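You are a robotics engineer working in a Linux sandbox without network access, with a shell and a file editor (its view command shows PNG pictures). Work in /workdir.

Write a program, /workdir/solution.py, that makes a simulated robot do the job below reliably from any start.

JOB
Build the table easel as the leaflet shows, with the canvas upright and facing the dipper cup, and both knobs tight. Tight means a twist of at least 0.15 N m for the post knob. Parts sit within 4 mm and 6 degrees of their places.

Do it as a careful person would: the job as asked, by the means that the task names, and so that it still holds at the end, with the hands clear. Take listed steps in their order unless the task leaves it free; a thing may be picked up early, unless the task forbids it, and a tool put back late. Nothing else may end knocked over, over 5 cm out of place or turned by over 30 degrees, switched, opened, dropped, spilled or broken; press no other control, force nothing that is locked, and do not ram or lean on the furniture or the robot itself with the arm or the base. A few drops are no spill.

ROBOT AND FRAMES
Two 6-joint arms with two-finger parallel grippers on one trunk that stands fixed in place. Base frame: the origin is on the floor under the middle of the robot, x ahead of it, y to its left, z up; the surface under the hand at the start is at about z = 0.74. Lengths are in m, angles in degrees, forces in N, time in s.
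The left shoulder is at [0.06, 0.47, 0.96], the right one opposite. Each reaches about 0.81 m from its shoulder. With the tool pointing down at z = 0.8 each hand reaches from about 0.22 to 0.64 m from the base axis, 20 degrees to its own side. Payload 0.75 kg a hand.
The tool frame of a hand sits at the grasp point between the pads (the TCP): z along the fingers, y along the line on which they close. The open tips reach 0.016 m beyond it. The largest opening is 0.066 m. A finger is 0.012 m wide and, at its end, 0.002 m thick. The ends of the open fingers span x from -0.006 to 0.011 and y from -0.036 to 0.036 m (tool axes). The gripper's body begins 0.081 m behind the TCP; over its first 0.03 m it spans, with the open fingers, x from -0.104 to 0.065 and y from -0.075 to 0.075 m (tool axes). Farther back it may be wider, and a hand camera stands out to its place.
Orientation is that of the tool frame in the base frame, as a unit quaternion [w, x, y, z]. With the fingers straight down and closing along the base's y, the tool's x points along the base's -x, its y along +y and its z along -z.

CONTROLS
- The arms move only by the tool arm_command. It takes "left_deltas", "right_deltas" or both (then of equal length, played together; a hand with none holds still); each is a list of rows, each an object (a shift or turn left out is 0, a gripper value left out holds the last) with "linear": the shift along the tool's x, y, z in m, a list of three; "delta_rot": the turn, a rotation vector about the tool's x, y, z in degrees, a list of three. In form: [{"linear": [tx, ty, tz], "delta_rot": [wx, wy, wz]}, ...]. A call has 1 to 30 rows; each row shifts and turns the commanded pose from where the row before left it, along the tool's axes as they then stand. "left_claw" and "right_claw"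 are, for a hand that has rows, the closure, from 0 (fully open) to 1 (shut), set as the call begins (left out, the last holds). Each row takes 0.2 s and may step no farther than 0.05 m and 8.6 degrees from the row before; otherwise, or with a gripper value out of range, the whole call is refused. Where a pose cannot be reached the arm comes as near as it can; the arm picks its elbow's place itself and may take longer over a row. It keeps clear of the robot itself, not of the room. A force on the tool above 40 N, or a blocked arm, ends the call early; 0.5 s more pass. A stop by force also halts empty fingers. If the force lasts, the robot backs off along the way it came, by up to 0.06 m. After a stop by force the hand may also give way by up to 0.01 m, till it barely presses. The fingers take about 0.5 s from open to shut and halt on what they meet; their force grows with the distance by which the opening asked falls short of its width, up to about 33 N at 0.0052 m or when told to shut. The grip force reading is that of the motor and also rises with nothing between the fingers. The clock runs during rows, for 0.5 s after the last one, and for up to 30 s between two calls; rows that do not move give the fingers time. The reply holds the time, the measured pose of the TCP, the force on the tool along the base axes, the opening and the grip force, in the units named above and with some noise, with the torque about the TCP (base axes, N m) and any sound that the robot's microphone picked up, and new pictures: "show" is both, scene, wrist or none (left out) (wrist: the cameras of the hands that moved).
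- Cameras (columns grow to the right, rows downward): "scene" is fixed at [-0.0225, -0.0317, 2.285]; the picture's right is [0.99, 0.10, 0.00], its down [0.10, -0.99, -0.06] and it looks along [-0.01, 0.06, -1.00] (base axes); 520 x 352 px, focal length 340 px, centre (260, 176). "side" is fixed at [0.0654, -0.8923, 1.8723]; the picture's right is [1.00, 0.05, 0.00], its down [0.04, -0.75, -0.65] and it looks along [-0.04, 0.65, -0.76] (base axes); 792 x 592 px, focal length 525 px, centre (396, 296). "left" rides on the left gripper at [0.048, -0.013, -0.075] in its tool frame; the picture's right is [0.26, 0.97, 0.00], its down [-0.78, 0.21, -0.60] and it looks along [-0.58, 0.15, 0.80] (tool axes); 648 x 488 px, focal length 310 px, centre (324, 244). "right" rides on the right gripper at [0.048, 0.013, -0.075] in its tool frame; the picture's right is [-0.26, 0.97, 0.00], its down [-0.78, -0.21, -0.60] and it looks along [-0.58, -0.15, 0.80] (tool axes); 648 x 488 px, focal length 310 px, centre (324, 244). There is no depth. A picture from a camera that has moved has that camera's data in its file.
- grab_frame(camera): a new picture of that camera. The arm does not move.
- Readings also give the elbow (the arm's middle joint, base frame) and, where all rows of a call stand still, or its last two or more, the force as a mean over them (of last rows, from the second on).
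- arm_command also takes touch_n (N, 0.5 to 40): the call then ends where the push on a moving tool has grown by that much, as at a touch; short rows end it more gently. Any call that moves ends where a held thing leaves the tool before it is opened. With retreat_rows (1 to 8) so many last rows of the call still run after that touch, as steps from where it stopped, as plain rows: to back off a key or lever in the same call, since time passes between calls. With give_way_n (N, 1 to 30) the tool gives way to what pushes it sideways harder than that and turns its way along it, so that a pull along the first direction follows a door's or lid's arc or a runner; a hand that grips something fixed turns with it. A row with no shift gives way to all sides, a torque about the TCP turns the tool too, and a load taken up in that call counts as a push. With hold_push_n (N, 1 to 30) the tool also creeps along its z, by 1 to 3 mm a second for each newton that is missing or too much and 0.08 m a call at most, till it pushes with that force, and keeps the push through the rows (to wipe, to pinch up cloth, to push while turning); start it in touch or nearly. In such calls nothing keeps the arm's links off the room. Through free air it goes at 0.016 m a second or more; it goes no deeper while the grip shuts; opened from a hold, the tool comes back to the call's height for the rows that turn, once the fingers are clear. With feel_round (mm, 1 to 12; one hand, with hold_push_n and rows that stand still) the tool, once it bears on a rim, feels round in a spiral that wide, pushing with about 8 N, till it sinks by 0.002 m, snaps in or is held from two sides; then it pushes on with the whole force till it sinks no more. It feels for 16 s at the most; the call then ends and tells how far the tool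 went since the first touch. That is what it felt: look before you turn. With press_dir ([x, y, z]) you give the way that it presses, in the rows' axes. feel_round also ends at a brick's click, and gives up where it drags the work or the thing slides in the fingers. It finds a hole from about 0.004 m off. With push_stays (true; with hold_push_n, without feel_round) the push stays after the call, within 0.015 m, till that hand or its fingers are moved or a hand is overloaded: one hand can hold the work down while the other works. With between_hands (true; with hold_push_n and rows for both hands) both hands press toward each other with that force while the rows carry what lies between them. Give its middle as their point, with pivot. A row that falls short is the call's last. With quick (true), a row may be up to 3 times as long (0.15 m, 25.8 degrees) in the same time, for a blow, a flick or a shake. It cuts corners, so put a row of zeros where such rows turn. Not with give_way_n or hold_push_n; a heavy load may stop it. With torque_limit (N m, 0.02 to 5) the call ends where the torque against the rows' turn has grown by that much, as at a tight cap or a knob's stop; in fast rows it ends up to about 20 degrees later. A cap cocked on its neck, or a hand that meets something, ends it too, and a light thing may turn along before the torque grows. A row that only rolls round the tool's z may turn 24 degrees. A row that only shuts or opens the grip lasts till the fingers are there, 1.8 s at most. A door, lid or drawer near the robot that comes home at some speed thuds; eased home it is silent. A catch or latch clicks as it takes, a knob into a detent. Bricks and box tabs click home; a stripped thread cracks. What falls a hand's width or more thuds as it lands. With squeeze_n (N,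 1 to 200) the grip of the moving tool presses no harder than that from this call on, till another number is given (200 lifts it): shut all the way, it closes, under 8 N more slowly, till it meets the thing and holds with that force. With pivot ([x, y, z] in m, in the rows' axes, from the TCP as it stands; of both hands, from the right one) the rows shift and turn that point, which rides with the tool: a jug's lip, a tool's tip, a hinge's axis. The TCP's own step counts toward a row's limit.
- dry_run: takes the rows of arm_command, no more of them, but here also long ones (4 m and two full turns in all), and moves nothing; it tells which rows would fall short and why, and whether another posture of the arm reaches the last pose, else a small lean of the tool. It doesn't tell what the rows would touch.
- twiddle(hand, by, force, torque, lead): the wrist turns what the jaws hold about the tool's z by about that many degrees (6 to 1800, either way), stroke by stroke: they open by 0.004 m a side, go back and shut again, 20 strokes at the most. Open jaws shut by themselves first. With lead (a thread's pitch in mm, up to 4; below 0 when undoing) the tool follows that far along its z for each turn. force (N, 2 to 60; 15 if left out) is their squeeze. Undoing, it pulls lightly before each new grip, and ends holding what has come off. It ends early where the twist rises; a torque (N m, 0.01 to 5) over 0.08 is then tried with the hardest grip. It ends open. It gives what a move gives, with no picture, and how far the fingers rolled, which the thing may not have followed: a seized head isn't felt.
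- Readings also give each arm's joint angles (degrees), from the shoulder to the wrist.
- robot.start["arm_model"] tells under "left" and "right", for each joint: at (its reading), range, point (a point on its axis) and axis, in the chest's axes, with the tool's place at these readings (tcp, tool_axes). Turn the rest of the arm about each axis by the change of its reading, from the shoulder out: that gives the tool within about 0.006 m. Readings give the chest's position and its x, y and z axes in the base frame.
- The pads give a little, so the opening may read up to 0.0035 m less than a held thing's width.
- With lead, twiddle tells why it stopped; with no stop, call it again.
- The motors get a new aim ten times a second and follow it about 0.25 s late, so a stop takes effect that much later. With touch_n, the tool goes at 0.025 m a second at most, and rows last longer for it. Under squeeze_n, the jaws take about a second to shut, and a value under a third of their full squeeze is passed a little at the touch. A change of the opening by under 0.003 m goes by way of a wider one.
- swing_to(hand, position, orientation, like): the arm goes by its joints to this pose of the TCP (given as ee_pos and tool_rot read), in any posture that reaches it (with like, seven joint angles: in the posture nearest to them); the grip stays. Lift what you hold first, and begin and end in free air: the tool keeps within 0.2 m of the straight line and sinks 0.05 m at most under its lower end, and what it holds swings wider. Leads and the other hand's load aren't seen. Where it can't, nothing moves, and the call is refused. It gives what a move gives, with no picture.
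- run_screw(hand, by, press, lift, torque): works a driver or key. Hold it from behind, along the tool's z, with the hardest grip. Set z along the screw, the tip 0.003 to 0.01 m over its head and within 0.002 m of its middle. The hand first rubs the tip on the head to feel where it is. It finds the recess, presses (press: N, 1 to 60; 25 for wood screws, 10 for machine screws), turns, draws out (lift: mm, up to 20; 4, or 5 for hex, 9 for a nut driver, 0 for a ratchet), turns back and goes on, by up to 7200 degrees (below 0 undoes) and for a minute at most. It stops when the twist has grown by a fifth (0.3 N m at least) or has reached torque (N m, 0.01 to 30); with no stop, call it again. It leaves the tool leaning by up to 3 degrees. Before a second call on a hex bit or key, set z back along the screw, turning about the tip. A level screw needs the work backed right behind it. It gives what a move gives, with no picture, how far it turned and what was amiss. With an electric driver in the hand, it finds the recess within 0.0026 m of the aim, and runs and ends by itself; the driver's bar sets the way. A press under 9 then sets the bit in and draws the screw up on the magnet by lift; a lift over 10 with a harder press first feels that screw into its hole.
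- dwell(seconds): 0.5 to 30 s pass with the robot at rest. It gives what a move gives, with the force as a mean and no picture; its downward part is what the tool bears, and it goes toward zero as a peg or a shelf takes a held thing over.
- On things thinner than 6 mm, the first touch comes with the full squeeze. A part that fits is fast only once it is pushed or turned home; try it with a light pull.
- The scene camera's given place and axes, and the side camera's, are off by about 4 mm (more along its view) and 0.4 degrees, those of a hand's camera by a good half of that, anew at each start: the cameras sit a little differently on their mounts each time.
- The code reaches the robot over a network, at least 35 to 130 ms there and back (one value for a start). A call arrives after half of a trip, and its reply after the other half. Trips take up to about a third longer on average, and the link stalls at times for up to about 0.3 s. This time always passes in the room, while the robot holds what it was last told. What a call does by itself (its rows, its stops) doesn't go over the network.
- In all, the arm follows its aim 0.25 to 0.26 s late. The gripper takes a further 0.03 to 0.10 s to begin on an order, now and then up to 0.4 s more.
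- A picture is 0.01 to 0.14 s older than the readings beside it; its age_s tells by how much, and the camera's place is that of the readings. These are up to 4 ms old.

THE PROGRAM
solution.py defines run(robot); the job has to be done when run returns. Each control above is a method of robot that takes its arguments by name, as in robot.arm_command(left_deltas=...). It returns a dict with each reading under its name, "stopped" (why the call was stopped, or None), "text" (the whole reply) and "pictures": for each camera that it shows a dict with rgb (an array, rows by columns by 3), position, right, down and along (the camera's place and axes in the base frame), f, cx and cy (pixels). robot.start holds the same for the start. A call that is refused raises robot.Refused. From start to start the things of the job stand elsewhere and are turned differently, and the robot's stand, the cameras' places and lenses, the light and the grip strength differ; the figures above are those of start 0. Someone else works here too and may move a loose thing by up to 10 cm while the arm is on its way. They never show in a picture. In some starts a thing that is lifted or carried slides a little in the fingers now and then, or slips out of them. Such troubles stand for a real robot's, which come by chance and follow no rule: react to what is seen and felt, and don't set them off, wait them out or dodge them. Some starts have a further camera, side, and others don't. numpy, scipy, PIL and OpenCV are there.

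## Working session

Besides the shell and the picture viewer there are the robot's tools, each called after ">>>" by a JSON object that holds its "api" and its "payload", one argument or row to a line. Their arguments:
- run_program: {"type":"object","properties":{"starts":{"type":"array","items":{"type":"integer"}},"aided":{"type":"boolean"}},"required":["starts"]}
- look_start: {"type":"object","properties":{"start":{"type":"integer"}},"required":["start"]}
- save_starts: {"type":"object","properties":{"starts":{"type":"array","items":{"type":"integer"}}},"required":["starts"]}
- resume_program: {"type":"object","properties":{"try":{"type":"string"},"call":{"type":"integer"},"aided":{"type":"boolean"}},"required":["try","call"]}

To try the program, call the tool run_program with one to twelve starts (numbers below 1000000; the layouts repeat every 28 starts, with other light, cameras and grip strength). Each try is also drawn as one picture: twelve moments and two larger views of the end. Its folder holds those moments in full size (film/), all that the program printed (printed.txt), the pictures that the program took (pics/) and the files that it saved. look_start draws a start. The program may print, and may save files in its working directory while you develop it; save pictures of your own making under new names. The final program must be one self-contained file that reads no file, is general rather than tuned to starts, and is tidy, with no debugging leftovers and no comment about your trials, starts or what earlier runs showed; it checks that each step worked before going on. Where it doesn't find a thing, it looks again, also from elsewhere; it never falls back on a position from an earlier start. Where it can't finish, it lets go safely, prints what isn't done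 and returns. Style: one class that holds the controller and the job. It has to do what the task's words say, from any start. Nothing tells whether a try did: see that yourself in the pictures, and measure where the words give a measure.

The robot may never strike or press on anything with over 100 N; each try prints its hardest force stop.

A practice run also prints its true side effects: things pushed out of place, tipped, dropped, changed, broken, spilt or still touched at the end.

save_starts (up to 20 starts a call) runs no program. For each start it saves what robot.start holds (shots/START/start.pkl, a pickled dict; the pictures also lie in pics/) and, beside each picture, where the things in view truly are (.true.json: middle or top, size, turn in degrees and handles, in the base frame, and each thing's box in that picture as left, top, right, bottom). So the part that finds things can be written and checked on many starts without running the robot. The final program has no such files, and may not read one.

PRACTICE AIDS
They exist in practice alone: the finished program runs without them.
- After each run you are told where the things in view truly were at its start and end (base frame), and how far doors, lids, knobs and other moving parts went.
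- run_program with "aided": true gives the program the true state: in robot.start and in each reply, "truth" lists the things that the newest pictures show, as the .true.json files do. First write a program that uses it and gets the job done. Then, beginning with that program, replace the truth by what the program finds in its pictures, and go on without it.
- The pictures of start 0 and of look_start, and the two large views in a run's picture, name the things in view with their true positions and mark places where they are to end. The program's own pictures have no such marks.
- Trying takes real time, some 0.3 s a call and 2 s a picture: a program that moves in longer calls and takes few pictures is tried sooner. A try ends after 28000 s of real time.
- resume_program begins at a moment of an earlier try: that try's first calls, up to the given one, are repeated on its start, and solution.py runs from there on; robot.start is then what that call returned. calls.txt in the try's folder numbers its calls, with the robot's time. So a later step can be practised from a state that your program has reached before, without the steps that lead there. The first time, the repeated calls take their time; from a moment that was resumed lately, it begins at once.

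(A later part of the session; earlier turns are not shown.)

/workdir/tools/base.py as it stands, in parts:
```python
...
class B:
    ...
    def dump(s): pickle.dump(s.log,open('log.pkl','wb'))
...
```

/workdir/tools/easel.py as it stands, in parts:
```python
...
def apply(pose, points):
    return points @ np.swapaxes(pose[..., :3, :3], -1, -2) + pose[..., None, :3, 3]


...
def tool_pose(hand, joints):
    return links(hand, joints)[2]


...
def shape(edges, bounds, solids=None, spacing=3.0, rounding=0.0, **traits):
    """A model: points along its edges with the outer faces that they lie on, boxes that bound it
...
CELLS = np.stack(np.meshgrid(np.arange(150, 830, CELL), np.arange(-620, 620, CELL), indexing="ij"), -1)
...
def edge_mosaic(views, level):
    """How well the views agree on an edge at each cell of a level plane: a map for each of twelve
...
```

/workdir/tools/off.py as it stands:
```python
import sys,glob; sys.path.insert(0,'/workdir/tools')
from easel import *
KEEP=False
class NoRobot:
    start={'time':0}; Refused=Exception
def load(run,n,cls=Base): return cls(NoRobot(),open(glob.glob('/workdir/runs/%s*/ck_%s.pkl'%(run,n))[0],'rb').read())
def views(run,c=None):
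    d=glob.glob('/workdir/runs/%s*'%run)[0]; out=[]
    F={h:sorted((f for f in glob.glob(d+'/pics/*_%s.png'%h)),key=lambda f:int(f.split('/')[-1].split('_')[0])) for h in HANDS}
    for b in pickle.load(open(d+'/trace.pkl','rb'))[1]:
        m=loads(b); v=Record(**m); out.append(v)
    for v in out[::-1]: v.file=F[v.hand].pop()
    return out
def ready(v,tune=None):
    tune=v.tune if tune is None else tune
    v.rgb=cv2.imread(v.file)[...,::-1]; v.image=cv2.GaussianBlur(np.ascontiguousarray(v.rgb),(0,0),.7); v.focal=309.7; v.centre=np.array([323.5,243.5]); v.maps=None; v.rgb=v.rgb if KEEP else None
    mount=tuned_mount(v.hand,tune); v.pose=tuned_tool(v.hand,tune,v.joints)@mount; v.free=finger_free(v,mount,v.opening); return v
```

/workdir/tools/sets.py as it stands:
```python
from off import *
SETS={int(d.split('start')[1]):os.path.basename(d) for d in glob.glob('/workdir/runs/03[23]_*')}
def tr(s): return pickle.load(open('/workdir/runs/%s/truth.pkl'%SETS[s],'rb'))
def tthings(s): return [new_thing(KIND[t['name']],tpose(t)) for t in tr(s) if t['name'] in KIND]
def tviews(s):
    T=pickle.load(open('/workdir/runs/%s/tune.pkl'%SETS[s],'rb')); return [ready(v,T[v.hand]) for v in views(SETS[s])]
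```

```bash
cd /workdir; for s in 22 7 4 5; do echo "=== $s"; n=$(./lg 036 $s | grep "CK step cup" | head -1 | sed 's/^\[\([0-9]*\).*/\1/'); ./lg 036 $s $n | head -60; done
```

```text
=== 22
[744 1395s]   foot 0.9 0.3 -0.3 -0.2 -0.5 0.5 | foot 0.90/51 post 0.01/0 post 0.00/0 knob 0.83/112 SEAT 0.1 -0.2 0.2 0.2 0.0 0.0
[744 1395s] calib 28 med 1.4 max 3.6 [3.2 0.9]
[744 1395s] CK step cup rss 261 cpu 123
[744 1395s] take cup left cost 26 tilt 30 [317. 302. 740.] final
[753 1410s]   locate cup [-0.1 -0.5  0.6  0.1] sup 0.56/62 err 4/1
[757 1418s]   settled in 2 [-0.5  0.6 -0.8]
[758 1420s]   grip 36.8 29.5 [ 0.4  0.1 -0.8  0.3 -0.1 -0.3]
[768 1440s]   foot -0.3 -0.6 -0.0 0.3 -0.1 -0.3 | foot 0.81/180 post 0.30/1 post 0.82/10 knob 0.00/0 cup 0.74/67 
[768 1440s]   hold [ 0.2 -0.4  1.3 -0.8  0.  -0. ] 2
[771 1444s]   foot 0.1 -0.1 -0.0 -0.2 0.0 0.3 | foot 0.74/131 post 0.26/1 post 0.80/9 knob 0.00/0 cup 0.81/66 
[771 1444s]   hold [ 0.1  0.2 -0.5  1.   0.1 -0. ] 2
[775 1456s]   settled in 4 [ 1.1 -1.9  2.6  1.1 -1.9  2.6]
[776 1458s]   h 0.3 [-0.1  1.3 -0. ] [-1.3, 2.3, 1.2]
[777 1459s]   foot 0.0 -0.5 -0.1 -0.1 -0.1 -0.1 | foot 0.79/114 post 0.20/1 post 0.81/9 knob 0.00/0 cup 0.90/44 
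[777 1459s]   hold [-0.3  0.5  0.2  0.3  0.1  0. ] 2
[777 1459s]   h 0.6 [-0.1  0.7 -0. ] [-1.9, 4.9, 1.7]
[778 1461s]   h 0.8 [ 0.8 -0.1  0. ] [-1.8, 3.1, 6.2]
[779 1462s]   foot -0.3 0.3 0.2 -0.0 0.0 0.0 | foot 0.81/115 post 0.20/1 post 0.79/9 knob 0.00/0 cup 0.89/44 
[779 1462s]   hold [ 0.1 -0.3 -0.1 -0.1 -0.   0. ] 2
[779 1462s]   h 0.5 [ 0.8 -0.4  0. ] [-1.9, 3.4, 6.5]
[779 1462s]   LOWER cup True
[782 1468s]   foot 0.4 0.5 0.2 0.2 0.1 -0.1 | foot 0.81/165 post 0.26/1 post 0.82/11 cup 0.81/95 SEAT 0.1 -0.5 0.3 0.2 0.2 -0.0
[782 1468s] calib 30 med 1.4 max 3.6 [1.6 0.9]
[782 1468s] CK withdraw cpu 136
The easel is built.
[790 1481s] CK end cpu 137
real 2277 s cpu 137
=== 7
[803 1527s]   foot -0.7 0.7 0.7 0.1 0.1 -0.1 | foot 0.70/59 post 0.76/7 post 0.00/0 knob 0.75/111 SEAT -0.1 -0.1 0.5 0.0 0.1 0.2
[803 1527s] calib 30 med 1.1 max 2.8 [1.5 0.3]
[803 1527s] CK step cup rss 263 cpu 147
[803 1527s] take cup left cost 26 tilt 30 [335. 180. 740.] final
[812 1543s]   locate cup [-0.4  0.5  0.1  4.2] sup 0.77/49 err 2/6
[816 1552s]   settled in 2 [-0.3  0.3 -1. ]
[817 1554s]   grip 36.4 32.2 [ 1.1 -0.9 -0.5 -0.5 -0.2  0.1]
[822 1571s]   foot 0.9 -0.1 0.2 0.4 0.0 0.1 | foot 0.81/88 post 0.00/0 post 0.00/0 knob 0.00/0 cup 0.80/35 
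[822 1571s]   hold [ 1.9  0.2 -0.6  0.1 -0.7  0. ] 1
[825 1575s]   foot 0.1 -0.5 -0.2 -0.4 -0.2 -0.0 | foot 0.67/52 post 0.00/0 post 0.00/0 knob 0.00/0 cup 0.77/35 
[825 1575s]   hold [-0.1 -0.2  0.1 -0.2 -0.1 -0. ] 1
[827 1581s]   settled in 2 [-0.3  0.   0.7 -0.3  0.   0.7]
[828 1583s]   h 3.1 [ 1.4  1.1 -0. ] [-1.0, 2.4, 4.9]
[829 1584s]   foot -0.5 -0.6 0.4 -0.0 0.0 0.2 | foot 0.78/37 post 0.00/0 post 0.00/0 knob 0.00/0 cup 0.85/25 
[829 1584s]   hold [-1.3 -0.2  0.6  0.1  0.8 -0. ] 1
[829 1584s]   h 3.3 [ 0.7  0.5 -0. ] [-0.7, 2.1, 5.6]
[830 1585s]   h -0.8 [ 0.9 -0.9  0. ] [0.2, -0.7, 1.9]
[831 1586s]   foot 0.2 -0.0 -0.1 0.0 -0.0 0.1 | foot 0.76/33 post 0.00/0 post 0.00/0 knob 0.00/0 cup 0.85/24 
[831 1586s]   hold [-0.7  0.1  0.3 -0.   0.3  0. ] 1
[831 1586s]   h -0.3 [ 0.3 -0.7  0. ] [-0.3, -0.9, 4.0]
[831 1586s]   LOWER cup True
[834 1592s]   foot 0.5 0.8 0.1 0.3 0.4 -0.1 | foot 0.82/78 post 0.00/0 post 0.47/2 cup 0.72/45 SEAT -0.3 0.0 -0.1 -0.1 -0.3 -0.3
[834 1592s] calib 31 med 1.1 max 2.8 [0.3 2.7]
[834 1592s] CK withdraw cpu 163
The easel is built.
[840 1602s] CK end cpu 164
real 2390 s cpu 164
=== 4
[759 1438s]   foot 0.4 -0.4 0.4 -0.3 -0.1 0.3 | foot 0.81/64 post 0.03/0 post 0.00/0 knob 0.83/110 SEAT -0.0 0.0 0.6 0.0 0.1 0.2
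[759 1438s] calib 30 med 1.5 max 3.8 [3.8 1. ]
[759 1438s] CK step cup rss 256 cpu 134
[759 1438s] take cup left cost 28 tilt 30 [285. 150. 741.] final
[767 1453s]   locate cup [-1.4  0.2  0.1 -7.9] sup 0.72/49 err 2/2
[771 1462s]   settled in 2 [-0.7  0.5 -0.3]
[772 1463s]   grip 36.2 32.7 [ 0.1 -0.6 -0.2  0.1 -0.2  0.1]
[776 1478s]   foot 0.6 0.4 0.2 0.4 0.1 0.0 | foot 0.78/85 post 0.00/0 post 0.78/7 knob 0.00/0 cup 0.86/35 
[776 1478s]   hold [ 2.7  0.8 -0.6  0.1 -1.1 -0. ] 1
[779 1482s]   foot 0.3 -0.6 -0.2 -0.4 0.0 0.2 | foot 0.78/73 post 0.00/0 post 0.74/6 knob 0.00/0 cup 0.79/35 
[779 1482s]   hold [ 0.7  0.3 -0.8  0.1  0.5  0. ] 1
[783 1494s]   settled in 4 [ 0.  -0.7 -0.8  0.  -0.7 -0.8]
[784 1496s]   h 1.5 [1.5 1.  0. ] [1.1, -0.7, 1.8]
[785 1497s]   foot 0.0 -0.2 0.2 0.1 0.2 0.2 | foot 0.78/62 post 0.00/0 post 0.70/5 knob 0.00/0 cup 0.87/26 
[785 1497s]   hold [-0.5 -0.2  0.7  0.2 -0.6 -0. ] 1
[785 1497s]   h 1.9 [1.1 1.2 0. ] [-0.5, 0.4, 2.4]
[786 1498s]   h 0.2 [1.5 0.5 0. ] [-3.0, 9.6, 4.7]
[787 1499s]   foot -0.2 -0.3 0.3 -0.1 -0.0 -0.1 | foot 0.74/60 post 0.00/0 post 0.69/4 knob 0.00/0 cup 0.88/26 
[787 1499s]   hold [-0.3 -0.1  0.1 -0.1  0.1 -0. ] 1
[787 1499s]   h 0.0 [ 1.6  0.2 -0. ] [-3.1, 9.8, 5.0]
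[787 1499s]   LOWER cup True
[790 1505s]   foot -0.0 0.6 0.3 0.2 -0.1 0.1 | foot 0.75/83 post 0.00/0 post 0.86/13 cup 0.80/42 SEAT -0.2 -0.2 0.1 0.1 -0.2 0.1
[790 1505s] calib 31 med 1.6 max 3.8 [1.  2.3]
[790 1505s] CK withdraw cpu 150
The easel is built.
[796 1516s] CK end cpu 151
real 2277 s cpu 151
=== 5
[718 1303s]   foot -0.7 -0.1 0.3 -0.1 0.1 -0.2 | foot 0.76/64 post 0.07/0 post 0.00/0 knob 0.74/112 SEAT -0.1 -0.1 0.2 -0.1 -0.0 0.1
[718 1303s] calib 29 med 1.3 max 3.3 [3.3 1.1]
[718 1303s] CK step cup rss 256 cpu 127
[718 1303s] take cup left cost 28 tilt 30 [346. 160. 740.] final
[726 1317s]   locate cup [-2.  -1.6 -0.2 -0. ] sup 0.63/56 err 4/1
[729 1322s]   settled in 1 [ 0.7 -0.4  0.4]
[730 1324s]   grip 36.8 20.8 [ 1.5 -0.8 -0.  -0.1  0.1  0.2]
[739 1343s]   foot 0.3 0.7 0.5 0.1 0.2 0.1 | foot 0.79/184 post 0.30/1 post 0.68/21 knob 0.00/0 cup 0.59/46 
[739 1343s]   hold [ 0.5  1.5  0.4  1.1 -0.6  0. ] 2
[742 1347s]   foot 0.3 -0.4 -0.2 0.1 -0.0 -0.1 | foot 0.78/149 post 0.24/1 post 0.66/22 knob 0.00/0 cup 0.76/55 
[742 1347s]   hold [ 0.   0.6  0.3 -0.2  0.5 -0. ] 2
[744 1354s]   settled in 2 [ 0.2 -0.2  0.5  0.2 -0.2  0.5]
[745 1356s]   h 1.3 [0.1 0.9 0. ] [-1.7, 1.1, 1.9]
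[746 1356s]   foot 0.1 -0.3 -0.1 -0.2 -0.1 -0.2 | foot 0.75/133 post 0.18/0 post 0.29/19 knob 0.00/0 cup 0.81/41 
[746 1356s]   hold [ 0.2  0.7  0.2  0.1 -0.   0. ] 2
[746 1356s]   h 1.1 [-0.3  0.9  0. ] [-0.7, 2.5, 1.6]
[747 1358s]   h 0.5 [0.2 0.3 0. ] [-1.7, 3.0, 6.7]
[748 1359s]   foot 0.2 -0.2 0.0 0.0 -0.0 0.0 | foot 0.72/134 post 0.19/0 post 0.24/19 knob 0.00/0 cup 0.83/41 
[748 1359s]   hold [ 0.2  0.2  0.   0.5 -0.   0. ] 2
[748 1359s]   h 0.5 [0.4 0.6 0. ] [-2.0, 4.7, 5.9]
[748 1359s]   LOWER cup True
[751 1365s]   foot -0.6 0.7 0.3 0.0 0.0 0.1 | foot 0.82/169 post 0.19/0 post 0.75/19 cup 0.78/87 SEAT 0.1 -0.2 0.1 0.1 0.3 -0.3
[751 1365s] calib 31 med 1.3 max 3.3 [1.7 1.6]
[751 1365s] CK withdraw cpu 141
The easel is built.
[759 1378s] CK end cpu 142
real 2149 s cpu 142
```

```bash
cd /workdir; ./st 036_start20 740 743 751 761 771 780; ls runs/036_start20/ | grep -v "dbg_\|ck_" ; ls runs/036_start20/film
```

```text
calls.txt
film
film.png
pics
printed.txt
solution.py
trace.pkl
00_0s.png
01_40s.png
02_90s.png
03_128s.png
04_250s.png
05_347s.png
06_534s.png
07_736s.png
08_908s.png
09_1063s.png
10_1309s.png
11_1526s.png
```

View /workdir/view/a.png

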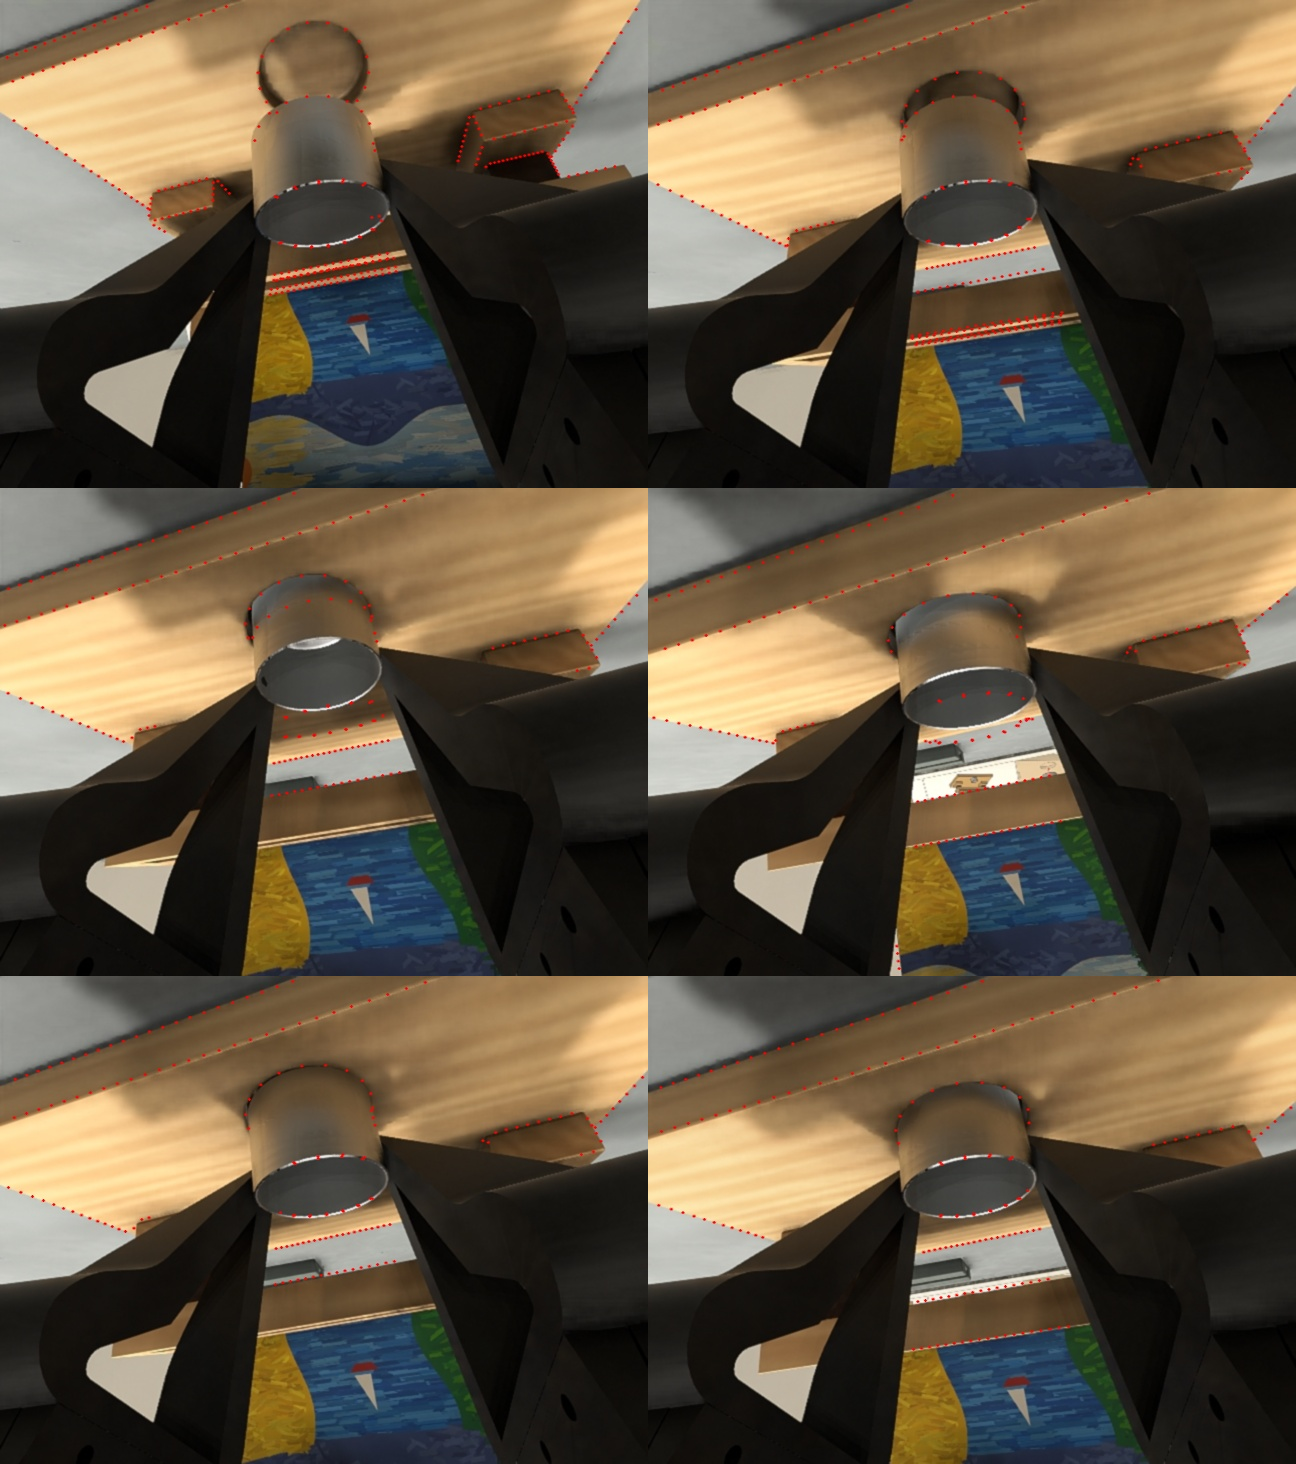

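```bash
cd /workdir; cat > /tmp/c1.py <<'E'
from off import *
for s,a,b in ((22,768,780),(20,740,760),(19,773,784),(1,807,816),(4,776,787),(5,739,748)):
    mv,meta,log=pickle.load(open('runs/036_start%d/trace.pkl'%s,'rb'))
    L={l[0]:l for l in log}
    print('start',s)
    for m in mv:
        if a<=m[0]<=b:
            h=m[2]; r=L[m[0]][3]
            T=tool_pose(h,m[6]); A=tool_pose(h,m[5][-1])
            print(m[0],m[1],h,len(m[5]),'q',m[6].round(1),'aim-q',(m[5][-1]-m[6]).round(2),'d',(T-A)[:3,3].round(1),r[h+'_ft_force'],r[h+'_wrist_torque'])
E
./py /tmp/c1.py
```

```text
start 22
769 steer left 1 q [ 73.5  38.7  84.5 -38.   54.4  96. ] aim-q [-0.2  -2.28  0.13  0.1  -0.17 -0.14] d [ -2.6   4.  -19.7] [0.4, -3.4, -2.1] [0.05, -0.03, -0.01]
770 steer left 5 q [ 73.5  41.5  85.1 -39.9  51.6  99. ] aim-q [-0.23 -0.42 -0.1  -0.2  -0.17 -0.14] d [-2.7  1.4 -4.4] [0.3, 0.0, 2.7] [0.12, 0.05, 0.07]
772 steer left 11 q [ 73.7  42.3  84.9 -41.4  51.5 100.8] aim-q [-0.08 -0.47 -0.07  0.03 -0.04 -0.33] d [-1.   1.5 -4.5] [0.4, -0.6, 1.8] [0.07, 0.01, 0.11]
773 steer left 11 q [ 74.   41.8  85.2 -40.7  51.3 100. ] aim-q [-0.32 -0.12 -0.46 -0.03  0.15 -0.11] d [-3.6  1.2 -3.4] [-0.9, -1.2, 1.2] [0.13, 0.02, 0.1]
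774 steer left 11 q [ 73.8  42.6  84.7 -40.3  52.   99.7] aim-q [-0.22 -0.63 -0.18 -0.47 -0.35  0.33] d [-3.5  3.3 -7.1] [-1.2, 5.0, 1.1] [-0.11, 0.03, -0.07]
775 steer left 11 q [ 73.7  42.   84.6 -40.8  51.5 100.2] aim-q [-0.17 -0.27 -0.04 -0.21 -0.09  0.08] d [-2.1  0.6 -2.9] [-0.1, -0.8, 0.5] [0.13, 0.03, 0.09]
776 steer left 6 q [ 73.7  43.4  84.5 -40.9  51.2 100.4] aim-q [-0.14 -0.55 -0.03 -0.65 -0.56  0.79] d [-2.9  3.4 -5.8] [-1.3, 2.3, 1.2] [0.06, 0.02, 0.08]
778 steer left 1 q [ 73.8  43.5  84.4 -41.4  51.1 101. ] aim-q [ 0.1  -0.3   0.36 -0.76 -0.78  0.74] d [-0.1  2.3 -1.8] [-1.8, 3.1, 6.2] [0.08, 0.17, 0.06]
780 steer left 5 q [ 73.8  43.5  84.5 -41.4  51.  101.1] aim-q [ 0.09 -0.3   0.32 -0.71 -0.65  0.65] d [-0.2  2.  -2. ] [0.8, -2.0, -1.1] [0.12, -0.04, 0.03]
start 20
741 steer right 1 q [ 73.8  39.9  80.9 -36.   54.9  89.2] aim-q [-0.14 -0.69 -0.83 -0.18  0.16  0.14] d [ -3.4  -4.9 -10.9] [-1.7, -4.0, 1.2] [0.1, -0.03, 0.08]
742 steer right 5 q [ 73.7  42.8  81.4 -37.8  52.2  92. ] aim-q [-0.08 -0.4  -0.   -0.36 -0.33  0.16] d [-1.8 -2.  -4.1] [-0.6, 0.0, 1.9] [-0.07, 0.01, -0.08]
744 steer right 11 q [ 74.   43.2  81.7 -38.8  51.3  93.1] aim-q [ 0.13 -0.51  0.2  -0.33 -0.28  0.29] d [ 0.4 -1.9 -4.2] [0.5, 0.9, 1.3] [-0.11, 0.0, -0.07]
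745 steer right 11 q [ 74.   43.1  82.1 -38.8  51.   93.6] aim-q [ 0.09 -0.54 -0.04 -0.11 -0.09 -0.05] d [ 0.1 -2.4 -5.3] [1.2, 2.3, 1.3] [-0.07, -0.01, -0.1]
746 steer right 11 q [ 73.9  42.5  81.5 -38.6  51.3  93.1] aim-q [ 0.16 -0.02  0.31 -0.12 -0.23  0.16] d [1.7 0.2 1.2] [0.0, 0.0, 9.3] [0.02, 0.04, -0.1]
747 steer right 11 q [ 74.   43.2  82.  -38.8  51.2  93.7] aim-q [ 0.12 -0.4   0.01  0.06 -0.15 -0.4 ] d [ 0.9 -2.  -3.5] [0.1, 1.2, 2.7] [-0.13, 0.04, -0.09]
748 steer right 7 q [ 73.9  43.2  81.9 -39.   50.8  93.2] aim-q [ 0.14  0.49 -0.05 -0.09 -0.59  0.74] d [ 1.5 -1.5  4.3] [-2.3, -5.5, 13.7] [-0.29, 0.11, -0.08]
749 steer right 28 q [ 73.9  43.4  81.5 -38.9  51.1  92.9] aim-q [ 0.08  0.31 -0.5   0.11 -0.46  0.92] d [ 0.5 -3.9  0.6] [-3.7, -10.2, 12.0] [-0.06, 0.05, 0.08]
750 steer right 28 q [ 74.   43.6  81.2 -38.8  51.4  93.2] aim-q [ 0.12  0.17 -0.21  0.22 -0.76  0.69] d [ 1.6 -3.8  1. ] [-4.4, -10.2, 13.4] [-0.12, 0.09, 0.11]
752 steer right 6 q [ 78.8  44.9  84.4 -55.9  54.7 110.3] aim-q [ 0.03 -0.39  0.34 -0.63  0.17  0.1 ] d [-1.   0.6 -3.3] [0.3, -0.3, 3.6] [0.1, 0.11, 0.07]
754 steer right 11 q [ 77.6  44.3  84.2 -52.6  52.7 106.2] aim-q [-0.16  0.11 -0.45 -0.46 -0.81  0.97] d [-1.9 -4.7 -1.4] [-5.1, -11.1, 11.9] [-0.18, 0.18, -0.03]
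755 steer right 11 q [ 77.6  44.2  84.5 -53.2  52.4 107.2] aim-q [-0.48  0.62 -0.47 -0.24 -1.17  1.06] d [-3.5 -3.   3.9] [-6.8, -14.2, 18.5] [-0.29, 0.19, -0.03]
756 steer right 11 q [ 77.5  44.4  84.2 -52.8  52.4 107.1] aim-q [-0.63  0.85 -0.21 -0.48 -1.43  1.28] d [-4.5 -1.3  7. ] [-9.1, -15.0, 22.5] [-0.33, 0.11, -0.1]
757 steer right 11 q [ 77.6  44.4  84.4 -53.4  52.3 107.7] aim-q [-0.84  0.99 -0.28  0.08 -1.26  0.72] d [-5.4  0.7  8.8] [-8.7, -10.7, 20.4] [-0.52, 0.11, -0.24]
758 steer right 7 q [ 77.5  45.1  84.4 -54.2  51.9 108.2] aim-q [-0.86  1.45 -0.33  0.44 -1.52  1.03] d [-4.2  1.6 13.6] [-9.5, -15.1, 24.5] [-0.45, 0.02, -0.2]
759 steer right 28 q [ 77.3  45.1  84.4 -53.9  51.8 108.3] aim-q [-0.79  1.45 -0.33  0.76 -0.89  0.61] d [-3.7  3.7 13.6] [-8.5, -14.4, 24.2] [-0.23, 0.05, 0.02]
760 steer right 28 q [ 77.2  45.3  84.5 -54.1  51.5 108.7] aim-q [-0.64  1.23 -0.42  1.01 -0.59  0.27] d [-2.5  3.1 11.4] [-6.8, -12.4, 22.0] [-0.18, 0.06, 0.08]
start 19
774 steer left 1 q [ 70.9  33.3  94.2 -37.7  42.3  84.5] aim-q [ 0.19 -1.49 -0.78 -0.04  0.05 -0.03] d [ -1.3   8.4 -17.3] [-0.3, 1.5, -2.6] [-0.05, -0.03, -0.02]
775 steer left 5 q [ 70.9  36.3  95.  -41.2  39.1  88.7] aim-q [ 0.   -0.23 -0.29  0.25 -0.05 -0.25] d [-0.3  2.5 -3.2] [0.9, -0.4, 1.3] [0.14, 0.01, 0.08]
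777 steer left 11 q [ 71.3  36.9  95.2 -41.4  39.3  89.3] aim-q [-0.1  -0.3  -0.32 -0.84 -0.36  0.8 ] d [-3.   4.  -5.1] [-1.2, 2.4, 1.8] [0.01, 0.02, 0.02]
778 steer left 11 q [ 71.2  36.9  94.6 -41.9  38.9  90. ] aim-q [ 0.06 -0.29 -0.14 -0.71 -0.11  0.69] d [-1.3  2.5 -4. ] [-1.2, -0.4, 2.1] [0.03, 0.03, 0.05]
779 steer left 11 q [ 71.4  37.1  94.9 -41.9  39.1  90. ] aim-q [-0.   -0.45 -0.24 -0.61 -0.19  0.63] d [-1.9  3.6 -5.8] [-1.0, 1.7, 0.9] [0.08, -0.02, 0.08]
780 steer left 11 q [ 71.4  36.9  94.6 -42.1  38.9  90.2] aim-q [ 0.03 -0.4  -0.02 -0.36  0.04  0.39] d [-0.9  1.3 -4. ] [0.8, -1.6, 1.1] [0.09, -0.01, 0.09]
781 steer left 6 q [ 71.3  37.7  94.7 -42.7  38.7  90.7] aim-q [ 0.1  -0.05 -0.05 -0.53 -0.55  0.94] d [ 0.1  3.  -1.3] [-0.1, 2.5, 6.6] [0.08, 0.02, 0.07]
783 steer left 4 q [ 73.5  38.7  97.5 -56.8  38.  105.9] aim-q [ 0.53 -0.35  0.24 -0.61  0.34  0.69] d [ 2.9  1.3 -2.9] [1.2, -1.5, 0.6] [-0.09, 0.07, -0.04]
start 1
808 steer left 1 q [ 73.7  38.2  83.7 -36.5  55.8  94.1] aim-q [ 0.02 -2.02 -1.03 -0.1   0.3  -0.1 ] d [ -2.9   8.7 -23.6] [0.0, -0.5, -3.4] [-0.03, -0.04, -0.01]
809 steer left 5 q [ 73.8  41.5  83.8 -38.2  53.4  96.9] aim-q [-0.05 -0.46  0.16 -0.46 -0.61  0.04] d [-1.4  2.4 -3.9] [-0.2, -1.3, 1.9] [0.12, 0.0, 0.08]
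811 steer left 11 q [ 74.2  41.8  84.1 -39.   52.9  97.5] aim-q [ 0.08 -0.44  0.1  -0.34 -0.39  0.38] d [-0.1  2.4 -3.8] [-0.2, 0.0, 0.6] [0.07, 0.0, 0.06]
812 steer left 11 q [ 74.   41.8  84.4 -38.8  52.2  97.7] aim-q [ 0.15 -0.46 -0.18 -0.25 -0.02  0.27] d [ 0.   3.1 -5.3] [0.0, 0.9, 1.1] [-0.03, 0.04, 0.05]
813 steer left 11 q [ 74.   41.7  84.2 -38.5  52.6  97.5] aim-q [ 0.27 -0.41 -0.14 -0.48 -0.11  0.41] d [ 0.6  3.6 -5. ] [-0.2, 0.9, 1.4] [0.01, -0.03, -0.04]
814 steer left 11 q [ 74.   41.5  84.3 -38.7  52.3  97.9] aim-q [ 0.27 -0.2  -0.25 -0.43  0.19  0.11] d [ 0.5  2.6 -3.6] [0.5, -1.4, 1.3] [0.12, 0.04, 0.08]
815 steer left 6 q [ 74.3  42.5  84.  -39.6  52.6  98.2] aim-q [ 0.07  0.   -0.07 -0.05 -0.79  0.48] d [ 0.7  3.4 -0.1] [-0.6, 4.4, 9.0] [0.09, 0.14, 0.09]
816 steer left 28 q [ 74.2  42.6  83.6 -39.2  52.3  98.2] aim-q [ 0.04 -1.6   0.3  -0.49 -0.5   0.49] d [ -1.3   4.7 -13.6] [1.5, -3.8, 2.3] [0.17, 0.1, 0.06]
start 4
777 steer left 1 q [ 73.9  44.9  71.9 147.9 -67.3 -77.6] aim-q [ 0.08 -0.53 -1.04  0.29 -0.33 -0.72] d [-0.3  5.7 -9.4] [-0.2, 4.6, 0.2] [-0.13, -0.08, -0.05]
778 steer left 5 q [ 73.9  47.7  71.9 147.2 -64.8 -75.9] aim-q [ 0.03 -0.55  0.3  -0.39  0.46 -0.07] d [-0.9  1.6 -4. ] [0.0, -0.7, 1.5] [0.08, 0.03, 0.04]
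780 steer left 11 q [ 74.   48.2  72.1 147.2 -64.1 -75.5] aim-q [-0.18 -0.52  0.06 -0.49  0.02  0.03] d [-3.2  0.5 -5.2] [1.2, -1.4, 2.5] [0.12, 0.09, 0.12]
781 steer left 11 q [ 74.   48.   72.3 147.3 -64.4 -75.8] aim-q [-0.18 -0.42 -0.18 -0.55  0.06  0.18] d [-3.7  1.6 -5.4] [-1.0, 1.0, 1.3] [0.11, 0.09, 0.08]
782 steer left 11 q [ 74.   48.1  71.9 147.  -64.5 -75.5] aim-q [-0.26 -0.46  0.08 -0.27  0.14 -0.01] d [-3.2  0.2 -4.1] [0.4, -1.3, 0.9] [0.08, 0.06, 0.07]
783 steer left 11 q [ 74.   48.4  71.7 147.1 -64.6 -75.5] aim-q [-0.31 -0.76  0.37 -0.27  0.34 -0.13] d [-3.4  0.  -5.5] [-0.1, -1.4, 1.5] [0.07, 0.06, 0.06]
784 steer left 7 q [ 73.8  49.1  72.  146.8 -63.8 -75. ] aim-q [-0.16 -0.66  0.24 -0.18  0.43 -0.05] d [-2.   1.5 -5. ] [1.1, -0.7, 1.8] [0.13, 0.07, 0.08]
786 steer left 1 q [ 73.5  49.2  71.8 147.6 -63.4 -75.7] aim-q [-0.09 -0.37 -0.81  0.22  0.21 -0.15] d [-1.8  5.9 -6.6] [-3.0, 9.6, 4.7] [0.04, -0.02, -0.04]
start 5
740 steer left 1 q [ 71.1  35.6  90.3 -39.2  43.9  81.9] aim-q [ 0.13 -0.54  0.33 -0.47 -0.42  0.12] d [ 0.5  1.5 -3.9] [0.4, -1.4, 1.1] [0.09, 0.03, 0.08]
741 steer left 5 q [ 71.2  38.6  91.  -41.9  41.1  85.4] aim-q [ 0.06 -0.32 -0.03 -0.59 -0.29  0.24] d [-0.8  2.5 -3.8] [0.0, 1.0, 0.9] [0.08, 0.05, 0.07]
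743 steer left 11 q [ 71.2  39.5  90.8 -42.8  40.7  86.2] aim-q [-0.22 -0.33 -0.35  0.3   0.22 -0.57] d [-2.4  1.2 -4.4] [0.8, -0.8, 1.2] [0.09, 0.07, 0.09]
744 steer left 11 q [ 71.   39.4  90.4 -41.4  40.9  84.6] aim-q [-0.07 -0.24 -0.3  -0.21  0.37  0.17] d [-2.1  1.  -3.9] [-0.4, -1.0, 1.0] [0.12, 0.03, 0.1]
745 steer left 6 q [ 71.   40.6  90.3 -42.3  40.4  85.7] aim-q [-0.1  -0.31 -0.42 -0.29  0.05  0.3 ] d [-2.6  2.9 -5.2] [-1.7, 1.1, 1.9] [0.01, 0.03, 0.06]
747 steer left 1 q [ 71.1  40.7  90.3 -43.   40.2  86.4] aim-q [-0.29 -0.17 -0.22  0.23 -0.28 -0.33] d [-2.3  1.4 -2.4] [-1.7, 3.0, 6.7] [0.01, 0.02, 0.03]
```

```bash
cd /workdir; cat > /tmp/c2.py <<'E'
from off import *
for s,a,b in ((22,759,770),(1,801,809)):
    mv,meta,log=pickle.load(open('runs/036_start%d/trace.pkl'%s,'rb'))
    L={l[0]:l for l in log}
    print('start',s)
    for m in mv:
        if a<=m[0]<=b:
            h=m[2]; r=L[m[0]][3]
            T=tool_pose(h,m[6]); A=tool_pose(h,m[5][-1])
            print(m[0],m[1],h,len(m[5]),'%.1f'%r['time'],'q',m[6].round(1),'aim-q',(m[5][-1]-m[6]).round(2),'T',T[:3,3].round(0),'A',A[:3,3].round(0),r[h+'_ft_force'])
    print(L[b-1][2]); print(L[b-1][3]['text'])
E
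./py /tmp/c2.py
```

```text
start 22
759 steer left 10 1422.9 q [  15.7    9.5  140.8   56.9   34.4 -117.4] aim-q [-0.07 -1.37 -0.71 -0.47  0.19  0.57] T [309. 302. 811.] A [317. 300. 820.] [-1.0, -0.2, -3.5]
760 swing left 1 1424.8 q [  27.2   -2.   143.5   54.5   30.8 -126.7] aim-q [ 0.15 -1.1   0.09 -0.25 -0.11 -0.  ] T [285. 260. 856.] A [286. 259. 861.] [3.8, -1.9, -2.0]
761 swing left 1 1426.6 q [ 42.5   8.5 123.7  24.8  39.4 -53. ] aim-q [ 0.27 -0.18 -0.81 -0.17  0.12  0.59] T [292. 186. 857.] A [294. 181. 862.] [-1.7, 1.7, -0.3]
762 swing left 1 1428.3 q [ 57.9  19.  103.9  -4.7  47.7  20.8] aim-q [ 0.28 -0.28 -0.87 -0.58  0.18  0.77] T [304. 104. 865.] A [306.  99. 871.] [-2.2, 5.0, -0.3]
763 swing left 1 1430.1 q [ 73.5  29.5  83.9 -34.6  56.4  95.2] aim-q [ 0.11 -0.42 -0.72 -0.65  0.07  0.41] T [299.  -4. 903.] A [301.  -8. 912.] [-1.4, 5.2, -1.0]
764 swing left 1 1431.1 q [ 73.5  38.5  84.3 -38.7  54.8  96.8] aim-q [ 0.11 -0.41 -0.08 -0.29 -0.12  0.03] T [304.   7. 825.] A [304.   4. 830.] [-0.4, 0.3, 1.6]
765 swing right 1 1435.8 q [ 17.4  -8.2 103.5  30.8  88.2 -10.7] aim-q [ 0.08 -0.15  0.13  0.62 -0.4  -0.29] T [ 321. -281. 1066.] A [ 321. -279. 1067.] [0.1, -0.4, 1.4]
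766 swing right 1 1437.3 q [ 24.7  13.6 111.6  61.4  76.  -21.2] aim-q [ 0.1  -0.17  0.11  0.79 -0.14 -0.52] T [ 316. -165.  960.] A [ 316. -163.  963.] [1.1, -1.3, 2.1]
767 swing right 1 1438.7 q [ 32.2  35.6 119.8  92.2  63.9 -32.1] aim-q [ 0.08 -0.19  0.06  0.51 -0.07 -0.2 ] T [ 296. -110.  819.] A [ 297. -109.  821.] [1.3, 0.3, 1.7]
769 steer left 1 1441.5 q [ 73.5  38.7  84.5 -38.   54.4  96. ] aim-q [-0.2  -2.28  0.13  0.1  -0.17 -0.14] T [301.   7. 821.] A [304.   3. 841.] [0.4, -3.4, -2.1]
770 steer left 5 1443.2 q [ 73.5  41.5  85.1 -39.9  51.6  99. ] aim-q [-0.23 -0.42 -0.1  -0.2  -0.17 -0.14] T [302.   7. 795.] A [304.   6. 800.] [0.3, 0.0, 2.7]
{'left_deltas': [{'linear': [-0.005778829451510432, -0.0014043795117185916, -0.009411026490020959], 'delta_rot': [1.2533533267860357, 0.5888357438208955, -0.5699491916131301]}]}
time: 1441.5
left_ee_pos: [0.3013, 0.0069, 0.8209]
left_tool_rot: [0.269, -0.004, 0.963, 0.005]
left_ft_force: [0.4, -3.4, -2.1]
left_wrist_torque: [0.05, -0.03, -0.01]
left_gripper_width: 0.0368
left_grasp_force: 29.2
left_joint angles: [73.5, 38.9, 0.0, 84.4, -38.0, 54.3, 95.9]
left_elbow: [0.1272, 0.2437, 1.1583]
right_ee_pos: [0.2962, -0.1096, 0.818]
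right_tool_rot: [-0.233, 0.092, 0.827, 0.502]
right_ft_force: [1.0, -1.1, 1.6]
right_wrist_torque: [0.06, 0.04, 0.11]
right_gripper_width: 0.0403
right_grasp_force: 0.1
right_joint angles: [32.2, 35.9, 0.0, 119.7, 92.5, 63.8, -32.2]
right_elbow: [0.2463, -0.3521, 1.1674]
left joints allow a turn about the tool's z of: [270.0, -80.0]
chest position: [-0.0001, -0.0001, 0.96]
chest axes: [[1.0, 0.0, 0.0], [0.0, 1.0, 0.0], [0.0, 0.0, 1.0]]
start 1
801 steer left 10 1481.3 q [  41.    18.8  123.5   41.7   48.2 -122.6] aim-q [-0.05 -1.47 -0.69  0.07  0.41  0.01] T [244. 179. 813.] A [249. 173. 825.] [-0.4, -0.7, -2.7]
802 swing left 1 1482.5 q [  40.9   15.   128.1   43.    46.6 -126.4] aim-q [ 0.09 -1.51  0.13 -0.13 -0.14  0.32] T [232. 190. 820.] A [234. 188. 828.] [3.5, -1.6, -2.5]
803 swing left 1 1484.2 q [ 53.4  21.9 112.8  16.2  49.7 -52.9] aim-q [ 0.06 -0.07 -1.07 -0.05  0.43  0.37] T [247. 148. 810.] A [250. 142. 814.] [-2.6, 3.3, 0.7]
804 swing left 1 1486.0 q [ 65.7  29.1  96.8 -10.4  53.2  20.8] aim-q [ 0.07 -0.27 -0.9  -0.27  0.07  0.46] T [269.  76. 819.] A [272.  70. 825.] [-1.7, 4.5, -0.6]
805 swing left 1 1487.8 q [ 78.2  36.2  81.4 -37.2  56.1  94.6] aim-q [ 0.   -0.25 -1.21 -0.3   0.46  0.33] T [267. -27. 859.] A [269. -32. 868.] [-0.6, 5.5, 0.2]
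806 swing left 1 1488.7 q [ 73.6  38.5  83.7 -37.8  55.6  94.9] aim-q [ 0.23 -0.32  0.12 -0.47 -0.27  0.11] T [302.   6. 827.] A [301.   4. 830.] [-0.1, -1.8, 1.2]
808 steer left 1 1499.8 q [ 73.7  38.2  83.7 -36.5  55.8  94.1] aim-q [ 0.02 -2.02 -1.03 -0.1   0.3  -0.1 ] T [298.   6. 828.] A [301.  -3. 851.] [0.0, -0.5, -3.4]
809 steer left 5 1501.4 q [ 73.8  41.5  83.8 -38.2  53.4  96.9] aim-q [-0.05 -0.46  0.16 -0.46 -0.61  0.04] T [299.   5. 800.] A [300.   3. 804.] [-0.2, -1.3, 1.9]
{'left_deltas': [{'linear': [-0.011374188361394658, -0.006497429469099183, -0.018106611845666636], 'delta_rot': [1.634627144489884, 0.43661568233814657, -1.6019196199623136]}]}
time: 1499.8
left_ee_pos: [0.2983, 0.0056, 0.8277]
left_tool_rot: [0.263, 0.0, 0.965, 0.009]
left_ft_force: [0.0, -0.5, -3.4]
left_wrist_torque: [-0.03, -0.04, -0.01]
left_gripper_width: 0.0366
left_grasp_force: 32.4
left_joint angles: [73.7, 38.4, 0.0, 83.5, -36.4, 55.8, 93.9]
left_elbow: [0.1274, 0.2467, 1.1573]
right_ee_pos: [0.28, -0.4321, 1.1819]
right_tool_rot: [0.127, -0.086, 0.988, 0.012]
right_ft_force: [0.7, 0.3, 0.0]
right_wrist_torque: [-0.03, 0.0, 0.0]
right_gripper_width: 0.0401
right_grasp_force: 0.2
right_joint angles: [9.7, -30.3, 0.0, 95.5, 0.1, 100.1, -0.2]
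right_elbow: [-0.0375, -0.4869, 1.2482]
left joints allow a turn about the tool's z of: [270.0, -80.0]
chest position: [0.0001, -0.0001, 0.96]
chest axes: [[1.0, 0.0, 0.0], [0.0, 1.0, 0.0], [0.0, 0.0, 1.0]]
```

```bash
cd /workdir; cat > /tmp/e1.py <<'E'
from sets import *
import sys
def prof(V):
    m=edge_mosaic(V,0); return m[6][:90]
out={}
for k in sorted(SETS):
    V=tviews(k); out[k]=prof(V); T=tthings(k)
    xm=min(apply(t.pose,t.shape.points)[:,0].min() for t in T)
    s=np.percentile(out[k][:,110:-110],50,axis=1); s2=np.percentile(out[k][:,110:-110],70,axis=1)
    print(k,'minx %.0f'%xm,' '.join('%d:%d/%d'%(CELLS[i,0,0],s[i],s2[i]) for i in range(90) if s2[i]>=4 and s2[i]>=s2[max(0,i-2):i+3].max()),flush=True)
pickle.dump(out,open('/tmp/prof.pkl','wb'))
E
./py /tmp/e1.py
```

```text
0 minx 232 154:7/26 170:68/77 182:21/28 198:16/24 212:91/93 246:4/20 248:4/20 250:3/20 260:3/36 284:8/23 294:4/8 316:6/10 318:5/10 328:4/20
1 minx 267 164:58/76 204:91/94 228:3/5 240:2/5 242:2/5 250:3/4 274:7/12 300:4/15 310:4/20 320:3/7 328:4/7
3 minx 276 162:66/76 164:40/76 178:20/34 182:19/34 184:20/34 208:5/10 210:6/10 212:7/10 228:12/23 252:87/94 284:3/6 286:4/6 308:5/17 328:5/15
4 minx 204 174:97/98 176:97/98 206:9/19 234:6/34 268:12/41 294:6/17 308:6/26 326:5/17 328:6/17
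5 minx 232 160:47/70 166:56/74 204:88/93 226:4/7 228:4/7 230:4/7 232:4/7 234:4/7 248:1/4 252:1/4 254:1/4 268:7/10 270:6/10 290:3/8 300:3/6 302:3/6 304:3/6 306:3/6 308:3/6 328:2/18
7 minx 219 164:52/77 204:90/94 228:5/15 240:4/23 252:3/32 294:5/8 296:5/8 298:5/8 304:3/7 328:4/8
10 minx 202 160:79/81 176:95/97 178:96/97 180:95/97 208:8/11 210:7/11 226:4/11 228:4/11 230:4/11 242:6/21 252:3/9 264:5/16 270:6/17 278:5/14 302:6/30 316:6/17 318:6/17 328:6/23
11 minx 189 156:79/82 172:96/97 174:95/97 216:10/88 252:2/16 280:1/4 288:2/4 290:2/4 292:2/4 308:2/4 316:2/5 320:2/5 326:3/6 328:3/6
13 minx 185 158:81/83 172:96/97 174:96/97 176:96/97 178:95/97 210:8/23 232:4/14 272:6/9 274:6/9 276:5/9 282:5/8 308:7/21 328:4/13
18 minx 207 172:97/98 174:97/98 206:10/29 232:4/12 234:4/12 240:5/12 260:4/6 266:5/7 268:5/7 270:5/7 314:7/47 322:14/39
19 minx 194 156:69/80 172:97/98 174:97/98 176:97/98 178:97/98 180:97/98 208:8/21 226:5/12 232:5/11 246:5/8 248:4/8 266:4/7 272:5/8 276:4/8 278:4/8 294:2/5 296:2/5 298:2/5 302:2/5 304:2/5 310:3/6 328:5/13
20 minx 312 158:70/76 160:68/76 172:17/27 186:11/20 210:6/10 212:6/10 228:7/14 230:7/14 252:94/96 288:3/5 290:2/5 292:2/5 296:3/5 298:3/5 300:3/5 302:3/5 304:2/5 306:3/5 308:3/5 310:3/5 312:3/5 320:2/4 322:2/4 324:2/4 326:2/4
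22 minx 270 156:60/64 158:61/64 176:10/17 186:7/14 188:8/14 190:7/14 208:4/9 210:5/9 212:5/9 230:4/11 256:83/93 278:5/11 292:6/34 314:4/13 326:2/5 328:2/5
23 minx 241 158:69/81 200:84/93 222:4/6 224:4/6 230:3/5 232:3/5 234:3/5 236:3/5 238:3/5 240:3/5 248:4/6 260:8/11 262:8/11 282:6/21 296:9/35 304:7/40 310:8/39 324:7/23
26 minx 313 162:54/74 174:15/23 184:9/15 186:9/15 206:4/6 212:4/7 214:4/7 228:7/12 254:93/95 288:3/5 290:3/5 292:3/5 294:2/5 296:2/5 326:7/80
27 minx 246 164:70/77 206:94/96 230:3/6 232:3/6 236:3/6 238:3/6 240:4/6 242:4/6 248:4/6 250:4/6 252:3/6 258:2/5 266:4/6 268:4/6 274:4/7 276:3/7 284:3/5 294:2/7 312:4/9 328:6/17
```

```bash
cd /workdir; ./lg 036 11 | tail -32 | cut -c1-170; python3 -c "
import cv2,glob
f=sorted(glob.glob('runs/036_start11/film/*.png')); a=cv2.imread(f[0]); b=cv2.imread(f[-1]); print(a.shape)
import numpy as np
cv2.imwrite('view/a.png',np.hstack([a,b]))"
```

```text
[403 732s]   settled in 2 [0.5 0.2 0.7]
[404 734s]   grip 14.9 33.2 [ 0.8 -0.4  0.6  0.1 -0.  -0.4]
[410 743s]   foot 1.5 -0.3 0.5 -0.0 -0.1 0.0 | foot 0.89/103 post 0.67/4 post 0.77/74 ledge 0.90/175 canvas 0.69/30 
[410 743s]   hold [ 1.1 -0.3 -0.9 -0.4 -0.8  0.1] 2
[413 751s]   foot 0.5 0.4 -0.1 0.3 0.0 -0.0 | foot 0.87/112 post 0.64/11 post 0.77/64 ledge 0.90/138 canvas 0.74/63 
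[413 751s]   hold [ 0.8 -0.1 -1.1  0.   0.3 -0.3] 2
[417 763s]   settled in 4 [0.3 0.3 1.4 0.3 0.3 1.3]
[418 764s]   h 0.3 [ 0.7 -0.2 -0.2  0.5 -0.2 -0.4] [0.0, 0.2, 2.9]
[419 765s]   foot -0.6 -0.3 -1.3 -0.1 -0.0 -0.1 | foot 0.88/112 post 0.72/5 post 0.77/64 ledge 0.89/138 canvas 0.93/60 
[419 765s]   hold [-0.8  0.2  1.   0.   0.3  0.1] 2
[419 765s]   h 2.0 [ 0.9 -0.3 -0.1  1.1 -0.3 -0.9] [0.4, 2.1, 1.8]
[419 765s]   LOWER canvas True
[422 773s]   foot 0.1 0.3 0.9 0.0 0.0 -0.0 | foot 0.87/123 post 0.67/48 post 0.70/117 canvas 0.84/57 SEAT 0.5 -0.1 -0.4 -0.3 0.1 0.9
[422 773s] calib 27 med 1.5 max 2.2 [1.3 1.9]
[422 773s] CK step clamp rss 255 cpu 107
[422 773s] take clamp right cost 26 tilt -15 [ 320. -485.  740.] final
[429 785s]   locate clamp [-0.  0. -0.  0.] sup 0.04/58 err 7/0
Looking again: the clamp is not where it was.
[429 785s] CK seek clamp cpu 108
[429 785s]   at [ 320. -485.  740.]
[440 796s] find clamp [ 414. -499.  739.] 20 m 0.01 s 0.18 err 89/2
[462 826s] find clamp [367. 125. 740.] 3 m 0.01 s 0.18 err 616/15
    truth clamp bar [0.267, -0.56, 0.748] -161.0 0 [0.74, 0.756] 
    raise LookupError(f"the {thing.kind} is not where it was", thing)
LookupError: ('the clamp is not where it was', namespace(kind='clamp', shape=namespace(points=array([[-100.  ,   11.2 ,    0.  ],
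    raise RuntimeError(f"the {lost.kind} was not found again")
RuntimeError: the clamp was not found again
Stopped: the clamp was not found again.
[462 826s] CK withdraw cpu 115
Not done: clamp, rail, knob, knob, cup.
[462 826s] CK end cpu 115
real 1191 s cpu 115
(400, 640, 3)
```

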